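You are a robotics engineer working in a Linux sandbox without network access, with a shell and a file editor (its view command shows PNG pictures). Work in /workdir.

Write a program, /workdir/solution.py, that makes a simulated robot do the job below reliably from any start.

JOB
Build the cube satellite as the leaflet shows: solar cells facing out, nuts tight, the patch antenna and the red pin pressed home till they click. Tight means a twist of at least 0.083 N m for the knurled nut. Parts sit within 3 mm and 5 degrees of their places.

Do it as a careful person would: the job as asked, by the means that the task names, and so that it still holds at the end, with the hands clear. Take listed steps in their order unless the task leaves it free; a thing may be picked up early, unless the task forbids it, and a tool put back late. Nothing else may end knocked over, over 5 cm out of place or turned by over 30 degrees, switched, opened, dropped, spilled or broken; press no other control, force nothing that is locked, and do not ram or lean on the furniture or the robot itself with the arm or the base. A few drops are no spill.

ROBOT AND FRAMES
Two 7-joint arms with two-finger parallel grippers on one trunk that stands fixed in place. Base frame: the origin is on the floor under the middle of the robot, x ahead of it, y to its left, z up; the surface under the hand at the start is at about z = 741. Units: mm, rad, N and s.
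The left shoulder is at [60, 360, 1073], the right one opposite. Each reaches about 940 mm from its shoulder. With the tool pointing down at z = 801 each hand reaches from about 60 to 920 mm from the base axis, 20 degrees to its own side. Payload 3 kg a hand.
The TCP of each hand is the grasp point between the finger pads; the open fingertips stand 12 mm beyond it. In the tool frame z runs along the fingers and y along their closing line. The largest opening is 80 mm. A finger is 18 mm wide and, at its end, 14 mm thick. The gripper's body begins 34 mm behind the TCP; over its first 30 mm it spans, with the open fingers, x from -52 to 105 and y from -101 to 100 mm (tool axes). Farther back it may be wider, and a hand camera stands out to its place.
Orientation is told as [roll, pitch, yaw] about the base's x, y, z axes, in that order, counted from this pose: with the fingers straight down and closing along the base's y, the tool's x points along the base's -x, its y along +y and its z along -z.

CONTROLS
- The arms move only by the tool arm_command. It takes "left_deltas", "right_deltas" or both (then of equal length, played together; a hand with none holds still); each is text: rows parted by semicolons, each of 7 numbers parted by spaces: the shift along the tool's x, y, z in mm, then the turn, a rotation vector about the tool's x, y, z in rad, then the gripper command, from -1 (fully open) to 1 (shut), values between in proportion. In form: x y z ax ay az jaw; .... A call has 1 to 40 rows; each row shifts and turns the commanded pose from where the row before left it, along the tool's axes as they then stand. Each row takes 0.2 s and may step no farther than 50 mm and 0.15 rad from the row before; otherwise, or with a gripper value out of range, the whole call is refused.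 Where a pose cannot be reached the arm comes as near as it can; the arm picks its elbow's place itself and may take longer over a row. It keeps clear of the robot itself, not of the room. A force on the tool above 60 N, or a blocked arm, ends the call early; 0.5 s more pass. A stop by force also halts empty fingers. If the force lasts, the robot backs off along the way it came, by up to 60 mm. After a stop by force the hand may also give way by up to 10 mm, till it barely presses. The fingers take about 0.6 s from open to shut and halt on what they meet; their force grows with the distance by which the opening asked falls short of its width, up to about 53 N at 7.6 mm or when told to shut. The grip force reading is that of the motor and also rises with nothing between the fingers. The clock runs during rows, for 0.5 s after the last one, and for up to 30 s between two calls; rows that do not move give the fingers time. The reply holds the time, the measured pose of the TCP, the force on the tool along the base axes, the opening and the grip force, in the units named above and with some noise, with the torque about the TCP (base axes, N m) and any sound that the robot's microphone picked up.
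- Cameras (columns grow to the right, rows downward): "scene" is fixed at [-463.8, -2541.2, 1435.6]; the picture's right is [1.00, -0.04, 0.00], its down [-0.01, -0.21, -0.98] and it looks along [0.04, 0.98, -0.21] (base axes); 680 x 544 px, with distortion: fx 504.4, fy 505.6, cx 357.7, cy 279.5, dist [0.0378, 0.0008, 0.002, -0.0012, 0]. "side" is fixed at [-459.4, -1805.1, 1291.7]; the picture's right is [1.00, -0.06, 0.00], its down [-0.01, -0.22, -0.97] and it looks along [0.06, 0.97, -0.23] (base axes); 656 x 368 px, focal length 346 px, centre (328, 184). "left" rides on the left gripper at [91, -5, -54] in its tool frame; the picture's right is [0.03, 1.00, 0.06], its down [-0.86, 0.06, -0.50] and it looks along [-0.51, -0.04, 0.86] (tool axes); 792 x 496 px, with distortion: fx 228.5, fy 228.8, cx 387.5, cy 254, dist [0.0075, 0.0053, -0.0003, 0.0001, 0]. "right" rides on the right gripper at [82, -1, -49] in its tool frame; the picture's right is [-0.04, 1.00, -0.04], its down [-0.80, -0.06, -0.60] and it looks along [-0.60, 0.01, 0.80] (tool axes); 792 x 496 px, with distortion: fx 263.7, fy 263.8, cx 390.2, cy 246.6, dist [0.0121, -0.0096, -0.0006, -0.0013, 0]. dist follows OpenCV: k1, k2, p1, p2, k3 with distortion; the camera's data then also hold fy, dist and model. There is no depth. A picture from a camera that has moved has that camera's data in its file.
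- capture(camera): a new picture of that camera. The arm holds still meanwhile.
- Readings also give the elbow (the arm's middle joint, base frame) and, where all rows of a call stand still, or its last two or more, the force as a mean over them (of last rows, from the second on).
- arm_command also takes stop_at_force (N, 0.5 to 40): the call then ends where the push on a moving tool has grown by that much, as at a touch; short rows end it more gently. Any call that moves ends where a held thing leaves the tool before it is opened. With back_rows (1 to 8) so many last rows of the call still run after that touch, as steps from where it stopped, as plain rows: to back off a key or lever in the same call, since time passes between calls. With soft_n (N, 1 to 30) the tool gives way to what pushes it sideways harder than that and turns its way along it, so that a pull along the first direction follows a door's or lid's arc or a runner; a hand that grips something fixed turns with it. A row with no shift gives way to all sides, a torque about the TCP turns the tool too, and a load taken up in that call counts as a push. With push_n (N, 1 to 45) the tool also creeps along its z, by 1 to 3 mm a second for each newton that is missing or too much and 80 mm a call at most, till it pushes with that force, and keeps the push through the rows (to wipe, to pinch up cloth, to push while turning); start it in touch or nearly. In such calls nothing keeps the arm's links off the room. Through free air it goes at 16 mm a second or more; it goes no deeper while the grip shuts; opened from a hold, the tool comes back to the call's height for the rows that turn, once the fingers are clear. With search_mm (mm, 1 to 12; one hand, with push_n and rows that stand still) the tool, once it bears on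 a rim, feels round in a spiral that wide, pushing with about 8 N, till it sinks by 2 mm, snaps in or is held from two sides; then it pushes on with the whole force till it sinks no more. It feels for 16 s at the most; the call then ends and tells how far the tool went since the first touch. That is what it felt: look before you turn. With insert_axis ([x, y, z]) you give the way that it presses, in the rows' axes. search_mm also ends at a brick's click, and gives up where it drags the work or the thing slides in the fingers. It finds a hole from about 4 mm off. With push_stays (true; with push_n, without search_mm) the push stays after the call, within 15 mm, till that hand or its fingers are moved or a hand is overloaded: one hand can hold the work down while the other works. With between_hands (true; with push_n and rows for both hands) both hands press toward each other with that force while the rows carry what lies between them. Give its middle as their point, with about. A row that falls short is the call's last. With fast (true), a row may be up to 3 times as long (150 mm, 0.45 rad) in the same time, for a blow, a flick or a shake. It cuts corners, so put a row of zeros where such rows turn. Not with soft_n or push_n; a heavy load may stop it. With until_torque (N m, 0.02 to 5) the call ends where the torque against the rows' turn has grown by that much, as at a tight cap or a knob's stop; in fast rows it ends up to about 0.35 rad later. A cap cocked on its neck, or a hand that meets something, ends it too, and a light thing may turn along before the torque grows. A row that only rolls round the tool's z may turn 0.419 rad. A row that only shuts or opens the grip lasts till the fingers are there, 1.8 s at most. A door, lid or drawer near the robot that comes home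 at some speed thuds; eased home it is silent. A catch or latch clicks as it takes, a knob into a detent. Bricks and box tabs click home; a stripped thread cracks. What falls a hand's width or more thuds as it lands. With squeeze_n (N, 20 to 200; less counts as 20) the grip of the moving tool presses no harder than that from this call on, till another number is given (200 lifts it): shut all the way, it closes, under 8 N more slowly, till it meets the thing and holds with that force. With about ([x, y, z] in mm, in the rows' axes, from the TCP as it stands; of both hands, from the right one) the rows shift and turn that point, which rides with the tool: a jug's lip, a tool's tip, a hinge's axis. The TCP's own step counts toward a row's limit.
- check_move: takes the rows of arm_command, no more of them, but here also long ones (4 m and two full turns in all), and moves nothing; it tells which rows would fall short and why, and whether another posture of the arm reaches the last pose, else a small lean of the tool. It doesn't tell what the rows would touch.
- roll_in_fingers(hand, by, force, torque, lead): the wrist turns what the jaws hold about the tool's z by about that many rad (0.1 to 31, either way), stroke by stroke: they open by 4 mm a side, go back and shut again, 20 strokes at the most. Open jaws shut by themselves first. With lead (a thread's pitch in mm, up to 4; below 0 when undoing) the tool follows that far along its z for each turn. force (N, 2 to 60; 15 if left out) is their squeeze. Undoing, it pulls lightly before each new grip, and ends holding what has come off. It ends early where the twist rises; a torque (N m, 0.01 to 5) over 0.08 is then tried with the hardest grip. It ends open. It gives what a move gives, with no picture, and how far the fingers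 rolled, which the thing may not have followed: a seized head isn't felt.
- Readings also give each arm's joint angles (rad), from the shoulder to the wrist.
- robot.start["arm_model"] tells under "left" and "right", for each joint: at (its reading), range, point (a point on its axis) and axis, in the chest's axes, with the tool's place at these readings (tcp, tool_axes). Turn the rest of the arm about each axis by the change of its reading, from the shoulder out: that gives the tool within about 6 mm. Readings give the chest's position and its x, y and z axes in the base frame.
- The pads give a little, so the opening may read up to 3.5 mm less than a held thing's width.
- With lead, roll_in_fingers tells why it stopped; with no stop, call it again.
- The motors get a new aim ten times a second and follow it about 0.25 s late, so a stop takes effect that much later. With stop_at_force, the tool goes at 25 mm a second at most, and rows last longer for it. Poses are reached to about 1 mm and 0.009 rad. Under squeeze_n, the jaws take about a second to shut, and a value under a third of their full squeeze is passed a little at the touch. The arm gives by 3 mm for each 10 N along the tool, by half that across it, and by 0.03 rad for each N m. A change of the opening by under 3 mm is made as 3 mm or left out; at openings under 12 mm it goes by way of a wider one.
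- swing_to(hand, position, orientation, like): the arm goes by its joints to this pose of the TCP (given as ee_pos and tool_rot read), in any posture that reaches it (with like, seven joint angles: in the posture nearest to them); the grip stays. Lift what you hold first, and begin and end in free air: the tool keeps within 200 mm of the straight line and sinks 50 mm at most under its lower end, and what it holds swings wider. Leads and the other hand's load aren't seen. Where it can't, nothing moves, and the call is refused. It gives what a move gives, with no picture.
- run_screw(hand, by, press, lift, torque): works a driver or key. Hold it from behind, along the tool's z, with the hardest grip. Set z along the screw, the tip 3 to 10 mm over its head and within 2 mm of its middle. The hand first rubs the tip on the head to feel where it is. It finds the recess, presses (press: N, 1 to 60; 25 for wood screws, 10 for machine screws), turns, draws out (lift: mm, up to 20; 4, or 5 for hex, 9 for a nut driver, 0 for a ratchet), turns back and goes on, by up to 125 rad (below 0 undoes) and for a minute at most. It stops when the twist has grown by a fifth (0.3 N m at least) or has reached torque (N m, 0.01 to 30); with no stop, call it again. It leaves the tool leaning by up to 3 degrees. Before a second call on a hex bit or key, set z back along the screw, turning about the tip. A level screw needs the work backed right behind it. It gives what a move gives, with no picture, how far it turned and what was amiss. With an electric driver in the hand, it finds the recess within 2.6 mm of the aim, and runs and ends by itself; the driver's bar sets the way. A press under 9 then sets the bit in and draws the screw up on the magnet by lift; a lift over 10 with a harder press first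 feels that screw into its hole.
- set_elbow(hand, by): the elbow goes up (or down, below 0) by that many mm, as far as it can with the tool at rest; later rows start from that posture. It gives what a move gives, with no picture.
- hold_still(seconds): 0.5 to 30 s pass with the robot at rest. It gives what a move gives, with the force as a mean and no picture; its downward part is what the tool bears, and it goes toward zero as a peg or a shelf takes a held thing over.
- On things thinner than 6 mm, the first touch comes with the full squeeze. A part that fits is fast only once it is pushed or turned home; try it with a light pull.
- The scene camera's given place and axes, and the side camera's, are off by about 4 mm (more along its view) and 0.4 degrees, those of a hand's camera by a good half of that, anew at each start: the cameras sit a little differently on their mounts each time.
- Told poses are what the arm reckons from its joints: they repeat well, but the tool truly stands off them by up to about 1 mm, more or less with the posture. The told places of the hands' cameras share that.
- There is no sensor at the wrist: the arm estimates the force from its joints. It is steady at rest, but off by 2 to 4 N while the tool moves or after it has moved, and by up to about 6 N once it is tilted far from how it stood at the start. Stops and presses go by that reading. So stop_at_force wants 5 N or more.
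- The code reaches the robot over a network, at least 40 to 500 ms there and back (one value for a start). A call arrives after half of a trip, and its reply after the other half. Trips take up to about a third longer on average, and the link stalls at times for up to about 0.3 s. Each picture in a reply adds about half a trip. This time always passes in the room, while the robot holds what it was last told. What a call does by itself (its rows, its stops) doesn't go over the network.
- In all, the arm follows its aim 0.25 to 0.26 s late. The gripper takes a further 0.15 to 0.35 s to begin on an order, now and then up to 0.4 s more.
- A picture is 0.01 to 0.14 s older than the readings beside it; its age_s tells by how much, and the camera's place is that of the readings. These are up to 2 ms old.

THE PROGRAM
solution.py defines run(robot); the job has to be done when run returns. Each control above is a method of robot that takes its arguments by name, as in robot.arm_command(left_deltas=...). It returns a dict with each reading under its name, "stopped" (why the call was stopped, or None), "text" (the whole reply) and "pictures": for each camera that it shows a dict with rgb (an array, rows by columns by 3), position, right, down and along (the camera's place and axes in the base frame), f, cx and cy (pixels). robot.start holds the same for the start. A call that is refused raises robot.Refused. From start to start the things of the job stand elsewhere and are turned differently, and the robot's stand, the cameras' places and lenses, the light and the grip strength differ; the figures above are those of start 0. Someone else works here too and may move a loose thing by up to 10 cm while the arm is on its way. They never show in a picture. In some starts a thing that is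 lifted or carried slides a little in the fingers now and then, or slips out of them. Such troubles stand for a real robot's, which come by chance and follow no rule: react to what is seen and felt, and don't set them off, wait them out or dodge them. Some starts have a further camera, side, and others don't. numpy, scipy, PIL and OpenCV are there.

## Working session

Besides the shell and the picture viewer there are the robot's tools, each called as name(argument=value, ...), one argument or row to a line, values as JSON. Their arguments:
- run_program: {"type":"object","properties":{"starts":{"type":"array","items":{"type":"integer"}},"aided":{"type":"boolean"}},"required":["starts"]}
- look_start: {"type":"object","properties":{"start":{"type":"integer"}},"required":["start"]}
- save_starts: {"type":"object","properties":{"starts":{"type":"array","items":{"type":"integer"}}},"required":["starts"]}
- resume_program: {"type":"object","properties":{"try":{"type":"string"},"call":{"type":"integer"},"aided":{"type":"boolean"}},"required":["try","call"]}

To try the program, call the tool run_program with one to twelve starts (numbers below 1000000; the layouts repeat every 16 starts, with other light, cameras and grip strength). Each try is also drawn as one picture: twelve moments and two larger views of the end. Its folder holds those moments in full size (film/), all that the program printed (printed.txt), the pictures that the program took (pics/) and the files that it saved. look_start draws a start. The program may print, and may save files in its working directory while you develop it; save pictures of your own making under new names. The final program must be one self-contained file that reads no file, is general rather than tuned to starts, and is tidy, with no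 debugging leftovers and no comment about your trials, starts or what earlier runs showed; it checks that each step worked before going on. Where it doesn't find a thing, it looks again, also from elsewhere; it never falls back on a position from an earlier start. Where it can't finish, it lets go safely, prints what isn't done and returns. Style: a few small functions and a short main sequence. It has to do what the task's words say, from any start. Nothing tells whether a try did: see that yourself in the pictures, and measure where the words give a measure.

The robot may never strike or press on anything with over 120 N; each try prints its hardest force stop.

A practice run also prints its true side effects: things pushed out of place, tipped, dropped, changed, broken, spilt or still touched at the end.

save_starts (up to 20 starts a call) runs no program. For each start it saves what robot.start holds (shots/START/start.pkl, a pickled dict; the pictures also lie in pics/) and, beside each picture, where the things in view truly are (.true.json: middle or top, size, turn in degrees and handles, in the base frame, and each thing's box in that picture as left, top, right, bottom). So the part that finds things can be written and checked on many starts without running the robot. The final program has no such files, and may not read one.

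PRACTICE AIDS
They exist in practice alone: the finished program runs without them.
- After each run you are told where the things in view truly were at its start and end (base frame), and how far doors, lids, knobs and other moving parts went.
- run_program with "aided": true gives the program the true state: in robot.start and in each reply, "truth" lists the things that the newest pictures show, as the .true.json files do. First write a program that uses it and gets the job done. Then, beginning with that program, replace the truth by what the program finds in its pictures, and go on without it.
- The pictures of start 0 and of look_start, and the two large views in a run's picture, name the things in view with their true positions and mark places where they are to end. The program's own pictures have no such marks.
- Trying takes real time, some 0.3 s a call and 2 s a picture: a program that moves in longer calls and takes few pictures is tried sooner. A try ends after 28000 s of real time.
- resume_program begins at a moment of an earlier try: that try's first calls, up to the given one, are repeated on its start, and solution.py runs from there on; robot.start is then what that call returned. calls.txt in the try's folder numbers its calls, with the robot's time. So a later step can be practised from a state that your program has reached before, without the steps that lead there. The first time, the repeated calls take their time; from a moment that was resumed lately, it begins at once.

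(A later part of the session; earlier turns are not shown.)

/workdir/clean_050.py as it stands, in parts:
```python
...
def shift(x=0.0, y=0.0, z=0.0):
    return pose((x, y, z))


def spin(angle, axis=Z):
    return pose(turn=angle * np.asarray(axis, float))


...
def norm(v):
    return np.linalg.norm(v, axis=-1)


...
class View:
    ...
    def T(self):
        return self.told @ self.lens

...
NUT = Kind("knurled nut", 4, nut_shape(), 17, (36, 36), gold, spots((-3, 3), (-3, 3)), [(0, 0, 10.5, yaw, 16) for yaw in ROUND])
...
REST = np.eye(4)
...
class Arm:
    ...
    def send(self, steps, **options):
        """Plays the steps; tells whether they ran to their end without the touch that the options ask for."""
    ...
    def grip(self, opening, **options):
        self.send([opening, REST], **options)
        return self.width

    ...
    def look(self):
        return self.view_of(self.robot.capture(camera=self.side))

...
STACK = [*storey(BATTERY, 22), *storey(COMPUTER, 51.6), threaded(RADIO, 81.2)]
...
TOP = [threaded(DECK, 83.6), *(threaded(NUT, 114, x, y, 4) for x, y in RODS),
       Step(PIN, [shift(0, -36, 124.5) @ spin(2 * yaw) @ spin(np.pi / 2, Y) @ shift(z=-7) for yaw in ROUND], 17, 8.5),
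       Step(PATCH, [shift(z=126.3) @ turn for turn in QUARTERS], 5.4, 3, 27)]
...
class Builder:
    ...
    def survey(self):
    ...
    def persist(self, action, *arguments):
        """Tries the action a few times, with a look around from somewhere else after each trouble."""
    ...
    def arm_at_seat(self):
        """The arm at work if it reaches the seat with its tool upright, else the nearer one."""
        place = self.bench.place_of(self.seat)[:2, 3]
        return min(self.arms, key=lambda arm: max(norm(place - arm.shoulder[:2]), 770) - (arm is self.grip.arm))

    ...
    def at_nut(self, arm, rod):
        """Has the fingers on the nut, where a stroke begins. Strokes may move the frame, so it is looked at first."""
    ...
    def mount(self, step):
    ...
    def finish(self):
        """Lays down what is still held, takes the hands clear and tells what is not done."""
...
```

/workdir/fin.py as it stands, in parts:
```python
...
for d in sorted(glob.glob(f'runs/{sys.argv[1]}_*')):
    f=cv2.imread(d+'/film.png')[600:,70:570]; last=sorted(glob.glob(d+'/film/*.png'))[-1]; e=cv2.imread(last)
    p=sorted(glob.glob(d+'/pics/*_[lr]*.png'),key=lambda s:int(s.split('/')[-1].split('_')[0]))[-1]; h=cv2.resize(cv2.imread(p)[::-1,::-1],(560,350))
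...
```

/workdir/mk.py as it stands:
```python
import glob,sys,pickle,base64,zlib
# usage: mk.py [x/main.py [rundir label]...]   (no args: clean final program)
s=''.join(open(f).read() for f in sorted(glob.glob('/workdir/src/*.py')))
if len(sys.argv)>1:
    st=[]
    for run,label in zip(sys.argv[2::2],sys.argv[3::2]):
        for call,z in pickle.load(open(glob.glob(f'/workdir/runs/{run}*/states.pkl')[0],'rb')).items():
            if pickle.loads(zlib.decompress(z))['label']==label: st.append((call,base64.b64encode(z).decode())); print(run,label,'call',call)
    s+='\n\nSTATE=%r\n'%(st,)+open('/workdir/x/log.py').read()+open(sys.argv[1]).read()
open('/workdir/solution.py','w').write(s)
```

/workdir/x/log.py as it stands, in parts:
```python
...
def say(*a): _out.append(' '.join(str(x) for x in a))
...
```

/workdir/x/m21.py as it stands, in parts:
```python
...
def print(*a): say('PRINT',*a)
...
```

View /workdir/v/t.png

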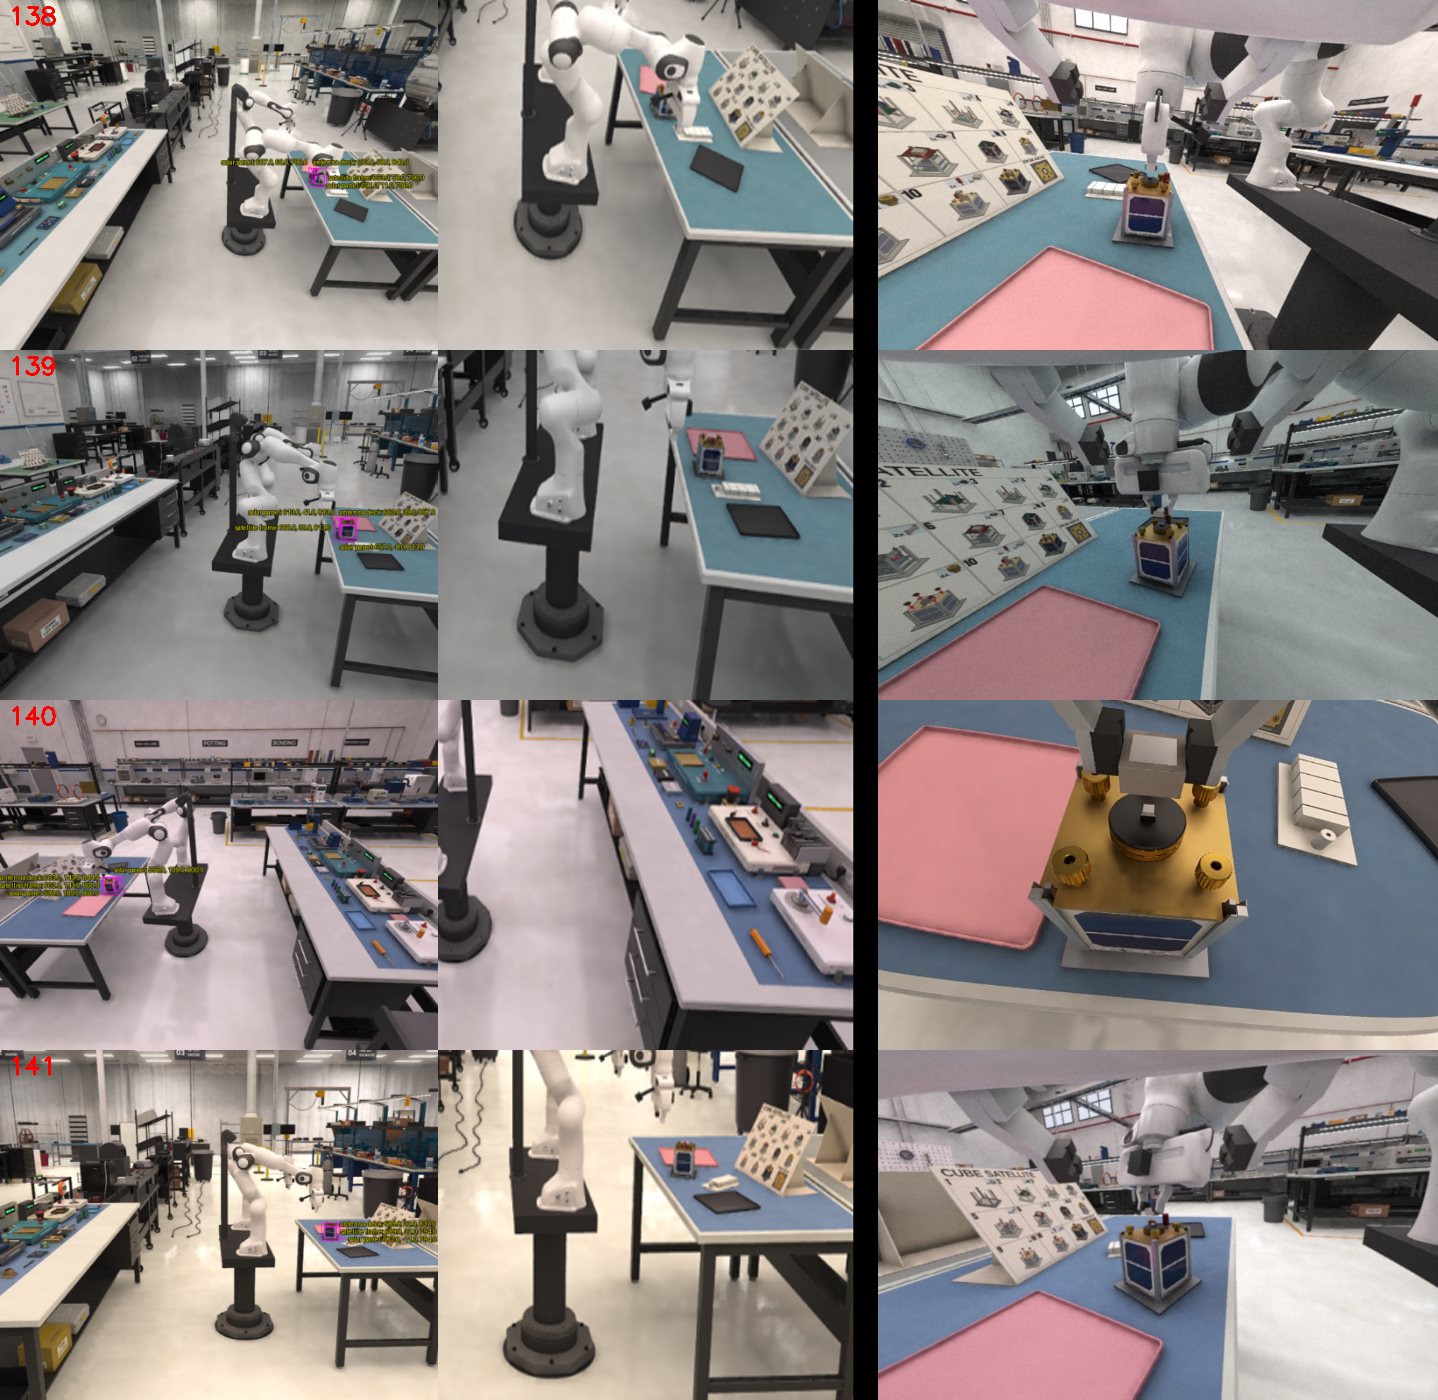

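```bash
cd /workdir && cat > fin2.py <<'E'
# fin2.py RUN.. : satellite in the last film frame (found by the magenta marks of the large view) and in the second large view
import sys,glob,cv2,numpy as np
cols=[]
for d in sorted(sum((glob.glob(f'runs/{r}_*') for r in sys.argv[1:]),[])):
    F=cv2.imread(d+'/film.png')[600:]; e=cv2.imread(sorted(glob.glob(d+'/film/*.png'))[-1])
    def spot(f):
        m=(f[...,0]>200)&(f[...,2]>200)&(f[...,1]<90); return np.median(np.argwhere(m),0)[::-1] if m.any() else np.array([100.,100])
    def cut(im,c,h): return cv2.resize(cv2.getRectSubPix(im,(2*h,2*h),tuple(map(float,c))),(340,340),interpolation=cv2.INTER_CUBIC)
    a=cut(e,spot(F[:,70:570])*e.shape[1]/500,26); b=cut(F[:,640:],spot(F[:,640:]),90); cv2.putText(a,d[-3:],(8,24),0,.8,(0,0,255),2); cols.append(np.vstack([a,b]))
cv2.imwrite('v/t.png',np.vstack([np.hstack(cols[i:i+4]) for i in range(0,len(cols),4)]))
E
python3 fin2.py 050 051
```

```text
(no output)
```

View /workdir/v/t.png

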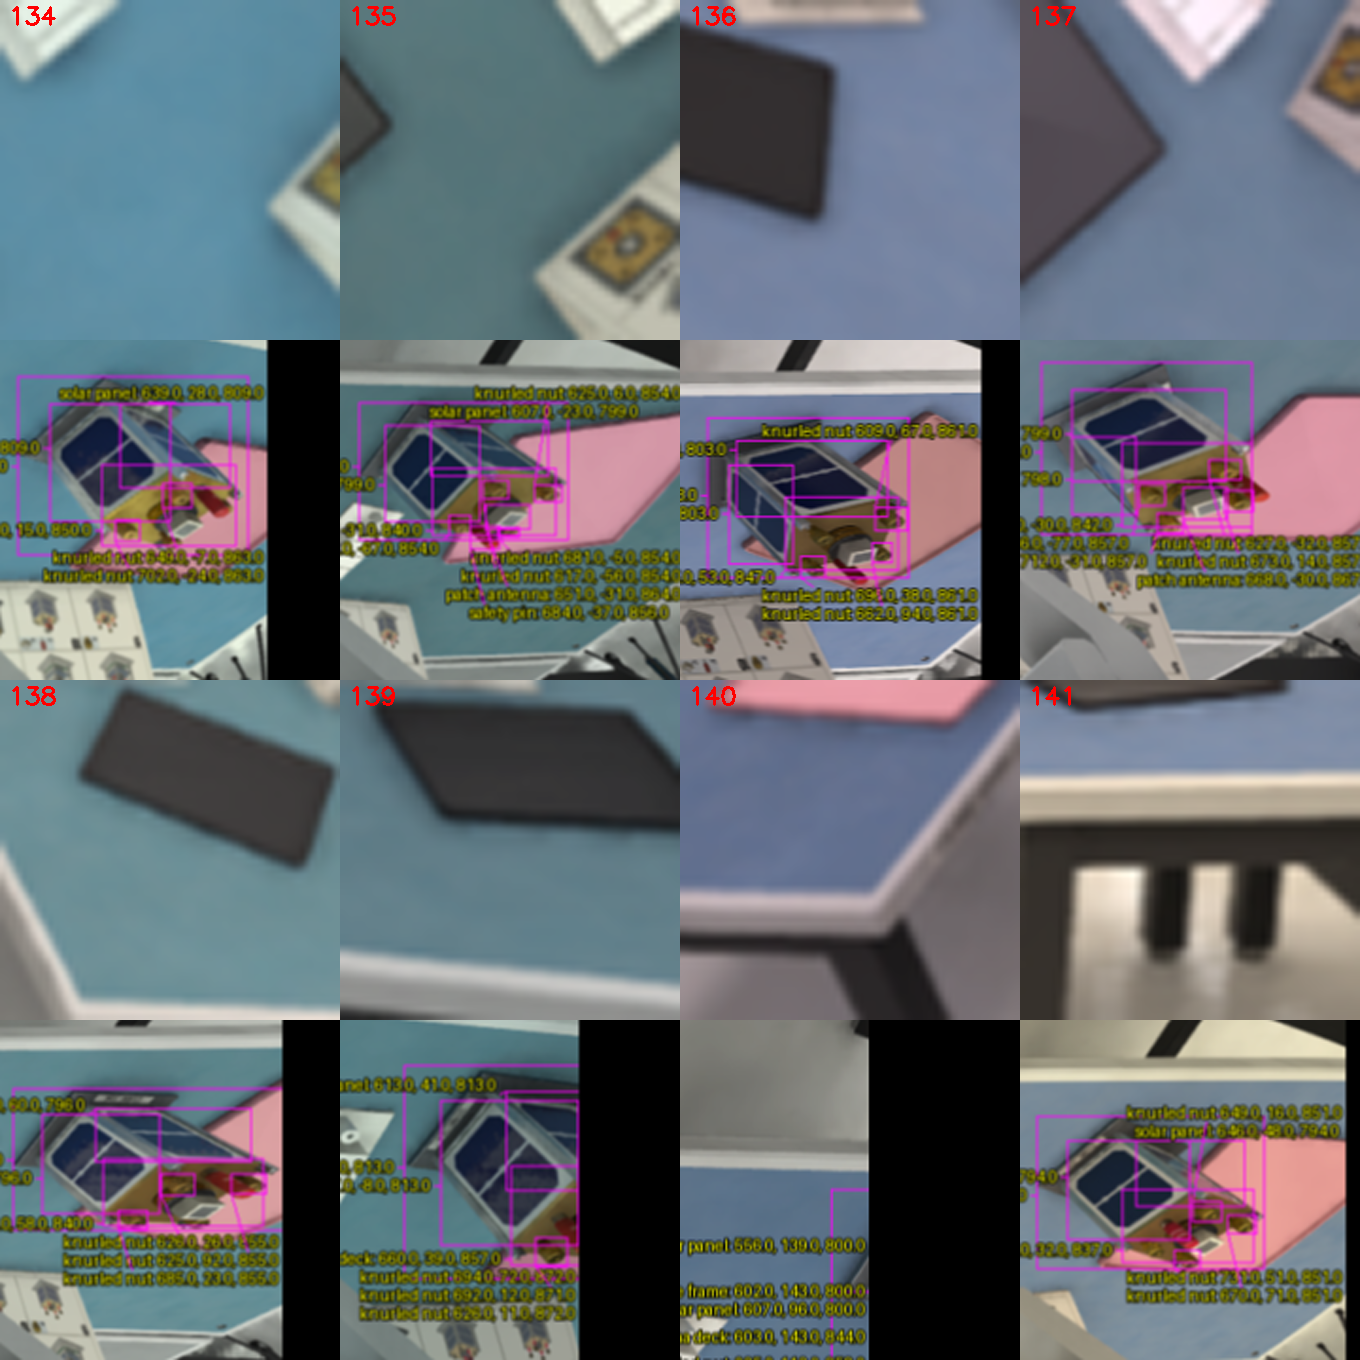

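```bash
cd /workdir && python3 - <<'E'
import cv2,glob,numpy as np
out=[]
for s in (139,140):
    d=f'runs/051_start{s}'; F=cv2.imread(d+'/film.png'); e=cv2.imread(sorted(glob.glob(d+'/film/*.png'))[-1]); print(F.shape,e.shape,sorted(glob.glob(d+'/film/*.png'))[-1])
    f=F[600:,70:570]; m=(f[...,0]>200)&(f[...,2]>200)&(f[...,1]<90); print(np.median(np.argwhere(m),0),m.sum())
    H,W=e.shape[:2]; c={139:(345/438*W,178/350*H),140:(111/438*W,183/350*H)}[s]
    out.append(cv2.resize(cv2.getRectSubPix(e,(70,70),c),(500,500),interpolation=cv2.INTER_CUBIC))
cv2.imwrite('v/t.png',np.hstack(out))
E
```

```text
(1000, 1280, 3) (400, 640, 3) runs/051_start139/film/11_1965s.png
[198.5 389. ] 84
(1000, 1280, 3) (400, 640, 3) runs/051_start140/film/11_2139s.png
[208.5 126. ] 74
```

View /workdir/v/t.png

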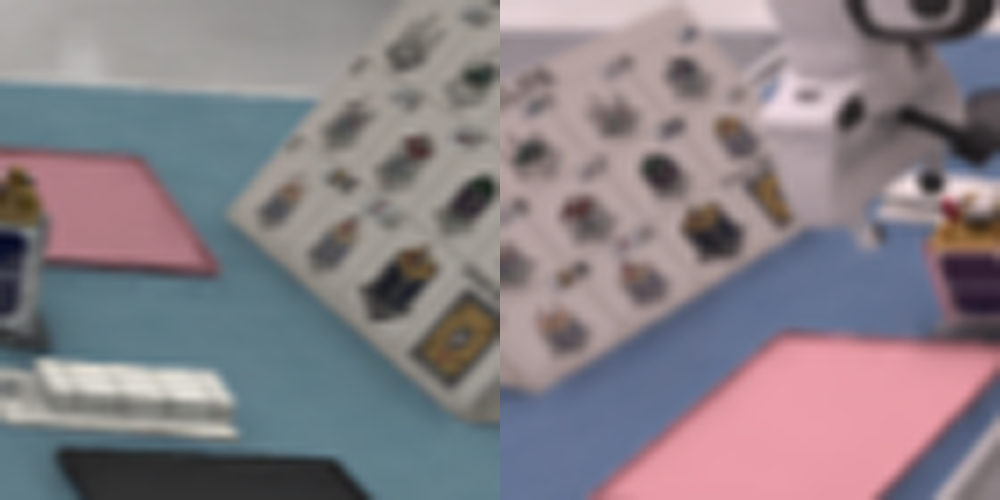

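```bash
cd /workdir && sed -i 's|spot(F\[:,70:570\])\*e.shape\[1\]/500,26|spot(F[:,:640]),22|' fin2.py && python3 fin2.py 051
```

```text
(no output)
```

View /workdir/v/t.png

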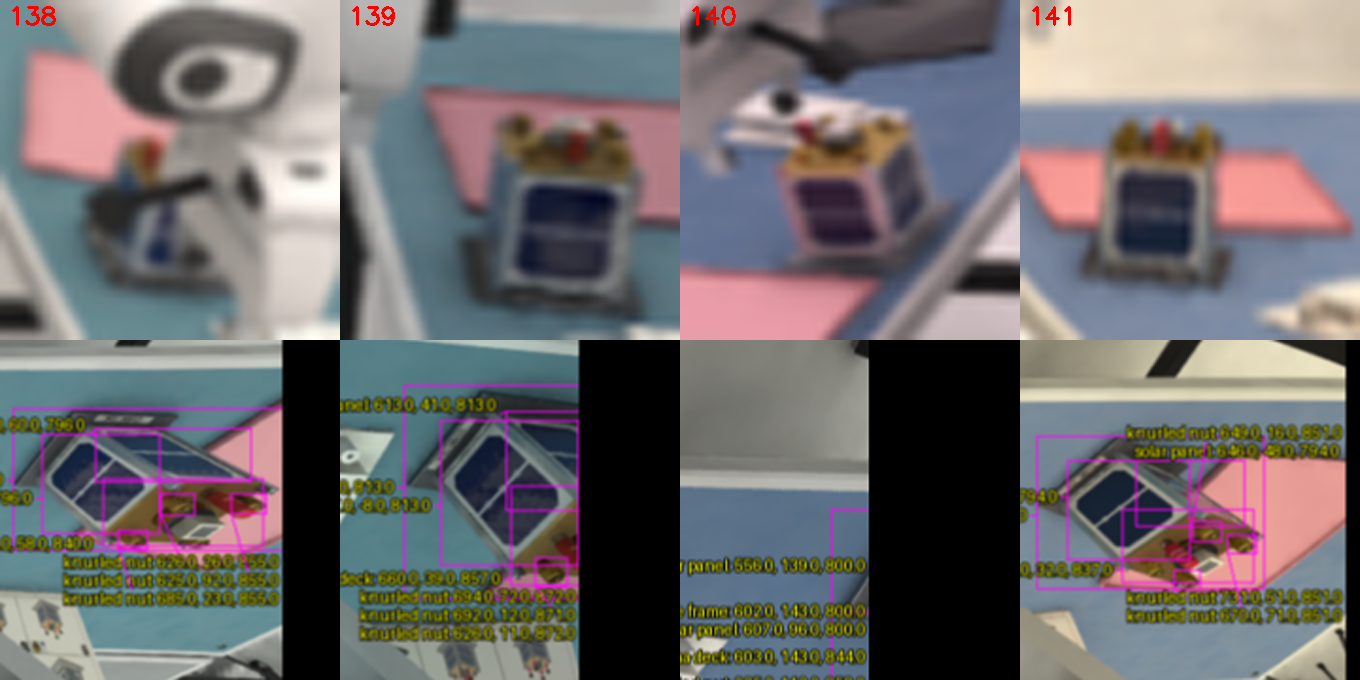

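run_program(
  starts=[142,143,144,145],
  aided=false,
)

```text
start 142: the program ran to its end; ended at 1891 s after 809 calls; force stops 0; side effects: none; picture: runs/052_start142/film.png
truly, at the start (base frame, mm): satellite frame middle [885.0, -21.0, 809.0], turned 66.0 degrees; battery board middle [794.0, 177.0, 765.0], turned 82.0 degrees; spacer bar middle [779.0, -411.0, 764.0], turned 28.0 degrees; spacer bar middle [754.0, -445.0, 764.0], turned 39.0 degrees; computer board middle [667.0, 317.0, 765.0], turned -46.0 degrees; spacer bar middle [720.0, -462.0, 764.0], turned 15.0 degrees; spacer bar middle [680.0, -505.0, 764.0], turned 32.0 degrees; radio board middle [675.0, 188.0, 759.0], turned -54.0 degrees; antenna deck middle [812.0, 288.0, 775.0], turned -20.0 degrees; solar panel middle [773.0, -223.0, 797.0], turned -73.0 degrees; solar panel middle [806.0, -213.0, 797.0], turned -73.0 degrees; solar panel middle [838.0, -203.0, 797.0], turned -73.0 degrees; solar panel middle [870.0, -193.0, 797.0], turned -73.0 degrees; knurled nut middle [727.0, -387.0, 759.0], turned -116.0 degrees; knurled nut middle [703.0, -410.0, 759.0], turned -82.0 degrees; knurled nut middle [676.0, -404.0, 759.0], turned -70.0 degrees
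truly, at the end (base frame, mm): satellite frame middle [665.0, -23.0, 809.0], turned 78.0 degrees; battery board middle [665.0, -24.0, 783.0], turned 78.0 degrees; spacer bar middle [659.0, -54.0, 813.0], turned 78.0 degrees; computer board middle [665.0, -23.0, 811.0], turned 78.0 degrees; radio board middle [665.0, -23.0, 834.0], turned 78.0 degrees; antenna deck middle [665.0, -23.0, 852.0], turned 78.0 degrees; solar panel middle [709.0, -33.0, 809.0], turned 78.0 degrees; solar panel middle [675.0, 21.0, 809.0], turned 168.0 degrees; solar panel middle [621.0, -14.0, 809.0], turned -102.0 degrees; solar panel middle [656.0, -68.0, 809.0], turned -12.0 degrees; knurled nut middle [697.0, 3.0, 866.0], turned 130.0 degrees; knurled nut middle [687.0, -61.0, 866.0], turned 174.0 degrees; knurled nut middle [640.0, 15.0, 866.0], turned -178.0 degrees; knurled nut middle [630.0, -48.0, 866.0], turned -104.0 degrees; patch antenna middle [665.0, -23.0, 875.0], turned -12.0 degrees; safety pin middle [699.0, -30.0, 867.0], turned -15.0 degrees

start 143: the program ran to its end; ended at 1995 s after 714 calls; force stops 0; side effects: none; picture: runs/052_start143/film.png
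truly, at the start (base frame, mm): satellite frame middle [626.0, -137.0, 807.0], turned 1.0 degrees; battery board middle [845.0, -327.0, 763.0], turned 172.0 degrees; spacer bar middle [771.0, 307.0, 762.0], turned -80.0 degrees; spacer bar middle [821.0, 287.0, 762.0], turned 128.0 degrees; computer board middle [817.0, -501.0, 763.0], turned -97.0 degrees; spacer bar middle [854.0, 253.0, 762.0], turned 155.0 degrees; spacer bar middle [886.0, 214.0, 762.0], turned -5.0 degrees; radio board middle [708.0, -467.0, 757.0], turned -16.0 degrees; antenna deck middle [674.0, -326.0, 773.0], turned -41.0 degrees; solar panel middle [784.0, -123.0, 795.0], turned -97.0 degrees; solar panel middle [818.0, -127.0, 795.0], turned -97.0 degrees; solar panel middle [851.0, -131.0, 795.0], turned -97.0 degrees; solar panel middle [885.0, -135.0, 795.0], turned -97.0 degrees; knurled nut middle [727.0, 243.0, 757.0], turned -154.0 degrees; knurled nut middle [764.0, 208.0, 757.0], turned -17.0 degrees; knurled nut middle [786.0, 183.0, 757.0], turned 165.0 degrees
truly, at the end (base frame, mm): satellite frame middle [678.0, 22.0, 807.0], turned 6.0 degrees; battery board middle [678.0, 23.0, 780.0], turned 6.0 degrees; spacer bar middle [646.0, 19.0, 782.0], turned 7.0 degrees; computer board middle [679.0, 23.0, 810.0], turned 6.0 degrees; radio board middle [679.0, 22.0, 832.0], turned 6.0 degrees; antenna deck middle [679.0, 22.0, 850.0], turned 6.0 degrees; solar panel middle [683.0, -23.0, 807.0], turned 6.0 degrees; solar panel middle [674.0, 68.0, 807.0], turned -174.0 degrees; solar panel middle [632.0, 17.0, 807.0], turned -84.0 degrees; solar panel middle [724.0, 27.0, 807.0], turned 96.0 degrees; knurled nut middle [643.0, 48.0, 864.0], turned 112.0 degrees; knurled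 nut middle [707.0, 59.0, 864.0], turned -125.0 degrees; knurled nut middle [649.0, -10.0, 864.0], turned 62.0 degrees; knurled nut middle [713.0, 0.0, 864.0], turned 150.0 degrees; patch antenna middle [679.0, 22.0, 874.0], turned 6.0 degrees; safety pin middle [682.0, -13.0, 865.0], turned -122.0 degrees
Trouble: the spacer bar is not where it was expected
Trouble: the knurled nut is not where it was expected

start 144: the program ran to its end; ended at 2280 s after 903 calls; force stops 1, the hardest at 60 N; side effects: none; picture: runs/052_start144/film.png
truly, at the start (base frame, mm): satellite frame middle [645.0, -115.0, 804.0], turned 92.0 degrees; battery board middle [829.0, 164.0, 759.0], turned -17.0 degrees; spacer bar middle [718.0, -256.0, 759.0], turned -68.0 degrees; spacer bar middle [726.0, -283.0, 759.0], turned -68.0 degrees; computer board middle [681.0, 295.0, 759.0], turned 168.0 degrees; spacer bar middle [731.0, -333.0, 759.0], turned 94.0 degrees; spacer bar middle [702.0, -382.0, 759.0], turned 117.0 degrees; radio board middle [675.0, 128.0, 753.0], turned 116.0 degrees; antenna deck middle [812.0, 284.0, 769.0], turned 80.0 degrees; solar panel middle [818.0, -105.0, 792.0], turned -99.0 degrees; solar panel middle [852.0, -110.0, 792.0], turned -99.0 degrees; solar panel middle [886.0, -116.0, 792.0], turned -99.0 degrees; solar panel middle [919.0, -121.0, 792.0], turned -99.0 degrees; knurled nut middle [654.0, -253.0, 754.0], turned -36.0 degrees; knurled nut middle [642.0, -310.0, 754.0], turned 131.0 degrees; knurled nut middle [663.0, -342.0, 754.0], turned -165.0 degrees
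truly, at the end (base frame, mm): satellite frame middle [632.0, -93.0, 804.0], turned 89.0 degrees; battery board middle [631.0, -93.0, 777.0], turned 90.0 degrees; spacer bar middle [628.0, -61.0, 778.0], turned -90.0 degrees; spacer bar middle [631.0, -126.0, 807.0], turned -90.0 degrees; computer board middle [632.0, -93.0, 806.0], turned 89.0 degrees; spacer bar middle [629.0, -61.0, 807.0], turned 89.0 degrees; spacer bar middle [631.0, -125.0, 778.0], turned 89.0 degrees; radio board middle [632.0, -93.0, 829.0], turned 89.0 degrees; antenna deck middle [632.0, -94.0, 847.0], turned 89.0 degrees; solar panel middle [633.0, -47.0, 804.0], turned 179.0 degrees; solar panel middle [586.0, -92.0, 803.0], turned -91.0 degrees; solar panel middle [632.0, -139.0, 804.0], turned -1.0 degrees; solar panel middle [678.0, -94.0, 803.0], turned 89.0 degrees; knurled nut middle [599.0, -61.0, 861.0], turned -94.0 degrees; knurled nut middle [602.0, -125.0, 861.0], turned 103.0 degrees; knurled nut middle [661.0, -126.0, 861.0], turned 140.0 degrees

start 145: the program ran to its end; ended at 2084 s after 777 calls; force stops 0; side effects: none; picture: runs/052_start145/film.png
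truly, at the start (base frame, mm): satellite frame middle [641.0, 29.0, 812.0], turned -172.0 degrees; battery board middle [814.0, 366.0, 768.0], turned 49.0 degrees; spacer bar middle [734.0, -137.0, 767.0], turned -72.0 degrees; spacer bar middle [743.0, -183.0, 767.0], turned -98.0 degrees; computer board middle [777.0, 506.0, 768.0], turned -169.0 degrees; spacer bar middle [782.0, -231.0, 767.0], turned 111.0 degrees; spacer bar middle [769.0, -269.0, 767.0], turned 128.0 degrees; radio board middle [700.0, 311.0, 761.0], turned -114.0 degrees; antenna deck middle [670.0, 446.0, 777.0], turned -69.0 degrees; solar panel middle [798.0, 31.0, 800.0], turned -86.0 degrees; solar panel middle [832.0, 33.0, 800.0], turned -86.0 degrees; solar panel middle [866.0, 35.0, 800.0], turned -86.0 degrees; solar panel middle [901.0, 38.0, 800.0], turned -86.0 degrees; knurled nut middle [680.0, -147.0, 761.0], turned -99.0 degrees; knurled nut middle [670.0, -204.0, 761.0], turned -104.0 degrees; knurled nut middle [704.0, -237.0, 761.0], turned 151.0 degrees
truly, at the end (base frame, mm): satellite frame middle [636.0, -45.0, 812.0], turned -173.0 degrees; battery board middle [636.0, -46.0, 785.0], turned -173.0 degrees; spacer bar middle [668.0, -41.0, 786.0], turned 7.0 degrees; spacer bar middle [604.0, -53.0, 786.0], turned 7.0 degrees; computer board middle [636.0, -46.0, 815.0], turned -173.0 degrees; spacer bar middle [605.0, -53.0, 816.0], turned -173.0 degrees; spacer bar middle [668.0, -41.0, 816.0], turned -173.0 degrees; radio board middle [637.0, -46.0, 837.0], turned -173.0 degrees; antenna deck middle [636.0, -45.0, 855.0], turned -173.0 degrees; solar panel middle [630.0, 1.0, 812.0], turned -173.0 degrees; solar panel middle [590.0, -51.0, 812.0], turned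 -83.0 degrees; solar panel middle [642.0, -91.0, 812.0], turned 7.0 degrees; solar panel middle [682.0, -39.0, 812.0], turned 97.0 degrees; knurled nut middle [608.0, -82.0, 870.0], turned -81.0 degrees; knurled nut middle [672.0, -70.0, 870.0], turned -110.0 degrees; knurled nut middle [664.0, -12.0, 870.0], turned 147.0 degrees
```

```bash
cd /workdir; python3 fin2.py 052; tail -42 runs/052_start144/calls.txt | tr '\n' ';'
```

```text
862 2188.6 s arm_command;863 2190.8 s arm_command;864 2191.9 s arm_command;865 2195.3 s arm_command;866 2196.7 s arm_command;867 2197.9 s arm_command;868 2199.2 s arm_command;869 2201.1 s arm_command;870 2206.3 s arm_command;871 2206.5 s capture;872 2208.9 s arm_command;873 2210.8 s arm_command;874 2212.9 s arm_command;875 2219.2 s arm_command;876 2221.8 s arm_command;877 2223.2 s arm_command;878 2224.5 s arm_command;879 2226.0 s arm_command;880 2226.2 s capture;881 2231.0 s arm_command;882 2231.2 s capture;883 2232.7 s arm_command;884 2234.7 s arm_command;885 2236.7 s arm_command;886 2242.7 s arm_command;887 2244.0 s arm_command;888 2245.3 s arm_command;889 2246.8 s arm_command;890 2247.1 s capture;891 2253.7 s arm_command;892 2253.9 s capture;893 2256.3 s arm_command;894 2258.2 s arm_command;895 2260.0 s arm_command;896 2266.4 s arm_command;897 2269.0 s arm_command;898 2270.9 s arm_command;899 2272.3 s arm_command;900 2273.8 s arm_command;901 2274.0 s capture;902 2276.6 s arm_command;903 2279.5 s arm_command;
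```

View /workdir/v/t.png

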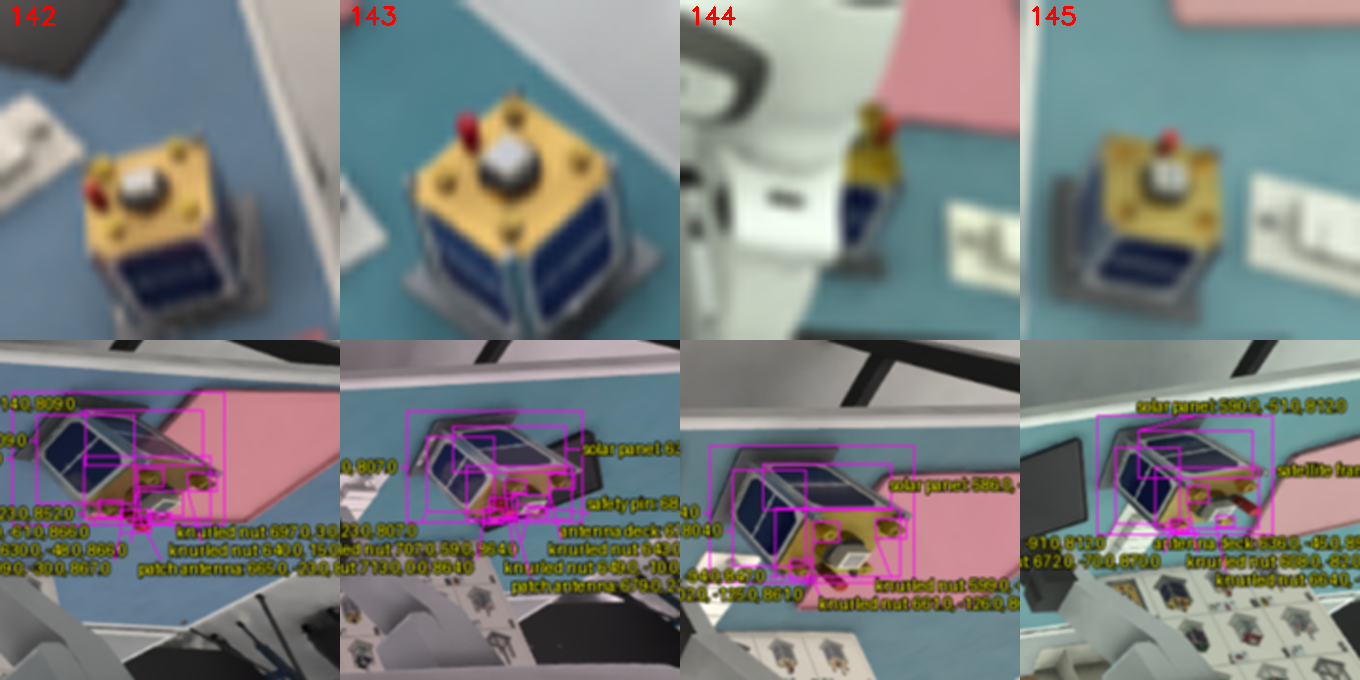

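```bash
cd /workdir && cat > x/m22.py <<'E'
_print=print
def print(*a): say('PRINT',*a)
def rel(arm):
    arm.look(); t=[t for t in TRUTH[0] if 'nut' in t['name'] and norm(t['centre']-arm.T[:3,3])<25]; f=[t for t in TRUTH[0] if 'frame' in t['name']]
    return int((t[0]['yaw']-f[0]['yaw'])%360) if t and f else None
def probe(b,rod):
    arm=b.arm_at_seat(); tz=lambda: arm.reply[arm.side+'_ft_torque'][2]
    with b.at_nut(arm,rod) as start:
        arm.grip(21); free=[tz() for _ in range(10) if arm.send([spin(0.02)])]
        arm.send([0,shift(z=6),REST],squeeze_n=200); out=[('nut',rel(arm))]
        for k in range(4):
            tw=[tz() for _ in range(3) if arm.send([spin(0.015)])]; out.append((tw,rel(arm)))
        arm.send([shift(z=-6),REST]); arm.aim=arm.T
    say('PROBE',free,out); _print('free %.2f'%np.mean(free[2:]),out)
def main(b):
    B=b.bench
    try:
        b.survey(); b.persist(b.arrange)
        for step in STACK+TOP[:2]:
            b.mount(step)
            if step.kind is NUT: probe(b,step.seats[0][:3,3])
    except (Trouble,Failure) as e: _print('STOPPED',e)
    b.finish()
E
python3 mk.py x/m22.py && python3 -c "import solution"
```

```text
(no output)
```

run_program(
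  starts=[132,54,68],
  aided=true,
)

```text
start 132: the program ran to its end; ended at 888 s after 350 calls; force stops 0; side effects: none; picture: runs/053_start132/film.png
truly, at the start (base frame, mm): satellite frame middle [668.0, 68.0, 792.0], turned 22.0 degrees; battery board middle [735.0, 299.0, 750.0], turned 101.0 degrees; spacer bar middle [765.0, -185.0, 749.0], turned 128.0 degrees; spacer bar middle [769.0, -242.0, 749.0], turned -1.0 degrees; computer board middle [724.0, 412.0, 750.0], turned -169.0 degrees; spacer bar middle [831.0, -268.0, 749.0], turned 130.0 degrees; spacer bar middle [861.0, -296.0, 749.0], turned 105.0 degrees; radio board middle [598.0, 287.0, 743.0], turned 76.0 degrees; antenna deck middle [600.0, 404.0, 759.0], turned 51.0 degrees; solar panel middle [752.0, -47.0, 781.0], turned -73.0 degrees; solar panel middle [784.0, -38.0, 781.0], turned -73.0 degrees; solar panel middle [815.0, -28.0, 781.0], turned -73.0 degrees; solar panel middle [846.0, -19.0, 781.0], turned -73.0 degrees; knurled nut middle [722.0, -246.0, 744.0], turned 103.0 degrees; knurled nut middle [740.0, -301.0, 744.0], turned -123.0 degrees; knurled nut middle [767.0, -337.0, 744.0], turned 2.0 degrees
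truly, at the end (base frame, mm): satellite frame middle [600.0, 86.0, 792.0], turned -18.0 degrees; battery board middle [600.0, 86.0, 766.0], turned -18.0 degrees; spacer bar middle [631.0, 80.0, 768.0], turned 162.0 degrees; spacer bar middle [571.0, 95.0, 768.0], turned -18.0 degrees; computer board middle [600.0, 86.0, 794.0], turned -18.0 degrees; spacer bar middle [571.0, 96.0, 796.0], turned 162.0 degrees; spacer bar middle [631.0, 80.0, 796.0], turned 162.0 degrees; radio board middle [600.0, 86.0, 816.0], turned -18.0 degrees; antenna deck middle [600.0, 86.0, 834.0], turned -18.0 degrees; solar panel middle [743.0, -6.0, 781.0], turned -25.0 degrees; solar panel middle [757.0, 24.0, 781.0], turned -25.0 degrees; solar panel middle [771.0, 53.0, 781.0], turned -25.0 degrees; solar panel middle [785.0, 82.0, 781.0], turned -25.0 degrees; knurled nut middle [799.0, -275.0, 744.0], turned 104.0 degrees; knurled nut middle [580.0, 122.0, 847.0], turned 145.0 degrees; knurled nut middle [767.0, -337.0, 744.0], turned 2.0 degrees
free -0.00 [('nut', 172), ([0.07, 0.02, 0.09], 170), ([-0.03, 0.12, 0.0], 168), ([0.0, 0.14, 0.23], 165), ([0.21, 0.17, 0.12], 163)]

start 54: the program ran to its end; ended at 814 s after 341 calls; force stops 0; side effects: none; picture: runs/053_start54/film.png
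truly, at the start (base frame, mm): satellite frame middle [688.0, 39.0, 809.0], turned -88.0 degrees; battery board middle [886.0, 323.0, 767.0], turned -74.0 degrees; spacer bar middle [830.0, -350.0, 767.0], turned 102.0 degrees; spacer bar middle [809.0, -387.0, 767.0], turned 66.0 degrees; computer board middle [889.0, 186.0, 767.0], turned -55.0 degrees; spacer bar middle [782.0, -433.0, 767.0], turned -88.0 degrees; spacer bar middle [805.0, -471.0, 767.0], turned -55.0 degrees; radio board middle [747.0, 202.0, 761.0], turned -33.0 degrees; antenna deck middle [764.0, 367.0, 776.0], turned -2.0 degrees; solar panel middle [715.0, -170.0, 798.0], turned -94.0 degrees; solar panel middle [747.0, -172.0, 798.0], turned -94.0 degrees; solar panel middle [780.0, -174.0, 798.0], turned -94.0 degrees; solar panel middle [812.0, -177.0, 798.0], turned -94.0 degrees; knurled nut middle [762.0, -332.0, 762.0], turned -23.0 degrees; knurled nut middle [750.0, -363.0, 762.0], turned 69.0 degrees; knurled nut middle [737.0, -391.0, 762.0], turned 107.0 degrees
truly, at the end (base frame, mm): satellite frame middle [681.0, 14.0, 809.0], turned -105.0 degrees; battery board middle [681.0, 14.0, 784.0], turned -105.0 degrees; spacer bar middle [676.0, -16.0, 812.0], turned -105.0 degrees; spacer bar middle [677.0, -17.0, 785.0], turned -105.0 degrees; computer board middle [681.0, 14.0, 811.0], turned -105.0 degrees; radio board middle [681.0, 14.0, 833.0], turned -104.0 degrees; antenna deck middle [681.0, 14.0, 850.0], turned -104.0 degrees; solar panel middle [715.0, -170.0, 798.0], turned -94.0 degrees; solar panel middle [747.0, -172.0, 798.0], turned -94.0 degrees; solar panel middle [780.0, -174.0, 798.0], turned -94.0 degrees; solar panel middle [812.0, -177.0, 798.0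], turned -94.0 degrees; knurled nut middle [762.0, -332.0, 762.0], turned -23.0 degrees; knurled nut middle [750.0, -363.0, 762.0], turned 69.0 degrees; knurled nut middle [737.0, -391.0, 762.0], turned 107.0 degrees; knurled nut middle [716.0, 37.0, 863.0], turned 17.0 degrees; patch antenna middle [678.0, -373.0, 759.0], turned 75.0 degrees
free -0.11 [('nut', 125), ([-0.06, 0.04, -0.05], 124), ([-0.01, -0.06, -0.01], 123), ([-0.08, 0.0, 0.04], 122), ([-0.1, -0.04, -0.05], 122)]

start 68: the program ran to its end; ended at 766 s after 358 calls; force stops 0; side effects: none; picture: runs/053_start68/film.png
truly, at the start (base frame, mm): satellite frame middle [668.0, 68.0, 792.0], turned 22.0 degrees; battery board middle [735.0, 299.0, 750.0], turned 101.0 degrees; spacer bar middle [765.0, -185.0, 749.0], turned 128.0 degrees; spacer bar middle [769.0, -242.0, 749.0], turned -1.0 degrees; computer board middle [724.0, 412.0, 750.0], turned -169.0 degrees; spacer bar middle [831.0, -268.0, 749.0], turned 130.0 degrees; spacer bar middle [861.0, -296.0, 749.0], turned 105.0 degrees; radio board middle [598.0, 287.0, 743.0], turned 76.0 degrees; antenna deck middle [600.0, 404.0, 759.0], turned 51.0 degrees; solar panel middle [752.0, -47.0, 781.0], turned -73.0 degrees; solar panel middle [784.0, -38.0, 781.0], turned -73.0 degrees; solar panel middle [815.0, -28.0, 781.0], turned -73.0 degrees; solar panel middle [846.0, -19.0, 781.0], turned -73.0 degrees; knurled nut middle [722.0, -246.0, 744.0], turned 103.0 degrees; knurled nut middle [740.0, -301.0, 744.0], turned -123.0 degrees; knurled nut middle [767.0, -337.0, 744.0], turned 2.0 degrees
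truly, at the end (base frame, mm): satellite frame middle [621.0, 100.0, 792.0], turned 7.0 degrees; battery board middle [621.0, 100.0, 766.0], turned 7.0 degrees; spacer bar middle [651.0, 108.0, 768.0], turned -172.0 degrees; spacer bar middle [590.0, 96.0, 768.0], turned 8.0 degrees; computer board middle [621.0, 100.0, 794.0], turned 7.0 degrees; spacer bar middle [590.0, 96.0, 796.0], turned -173.0 degrees; spacer bar middle [651.0, 108.0, 796.0], turned -173.0 degrees; radio board middle [620.0, 101.0, 816.0], turned 7.0 degrees; antenna deck middle [621.0, 101.0, 833.0], turned 7.0 degrees; solar panel middle [744.0, -8.0, 781.0], turned -25.0 degrees; solar panel middle [758.0, 21.0, 781.0], turned -25.0 degrees; solar panel middle [773.0, 50.0, 781.0], turned -25.0 degrees; solar panel middle [788.0, 81.0, 781.0], turned -25.0 degrees; knurled nut middle [587.0, 124.0, 847.0], turned -32.0 degrees; knurled nut middle [741.0, -301.0, 744.0], turned -123.0 degrees; knurled nut middle [767.0, -337.0, 744.0], turned 2.0 degrees
free -0.21 [('nut', 330), ([-0.1, -0.14, -0.18], 328), ([-0.13, -0.09, -0.06], 326), ([-0.12, -0.09, -0.08], 323), ([-0.11, -0.12, -0.13], 321)]
```

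```bash
cd /workdir && python3 mk.py && cmp solution.py clean_050.py && echo restored
```

```text
restored
```

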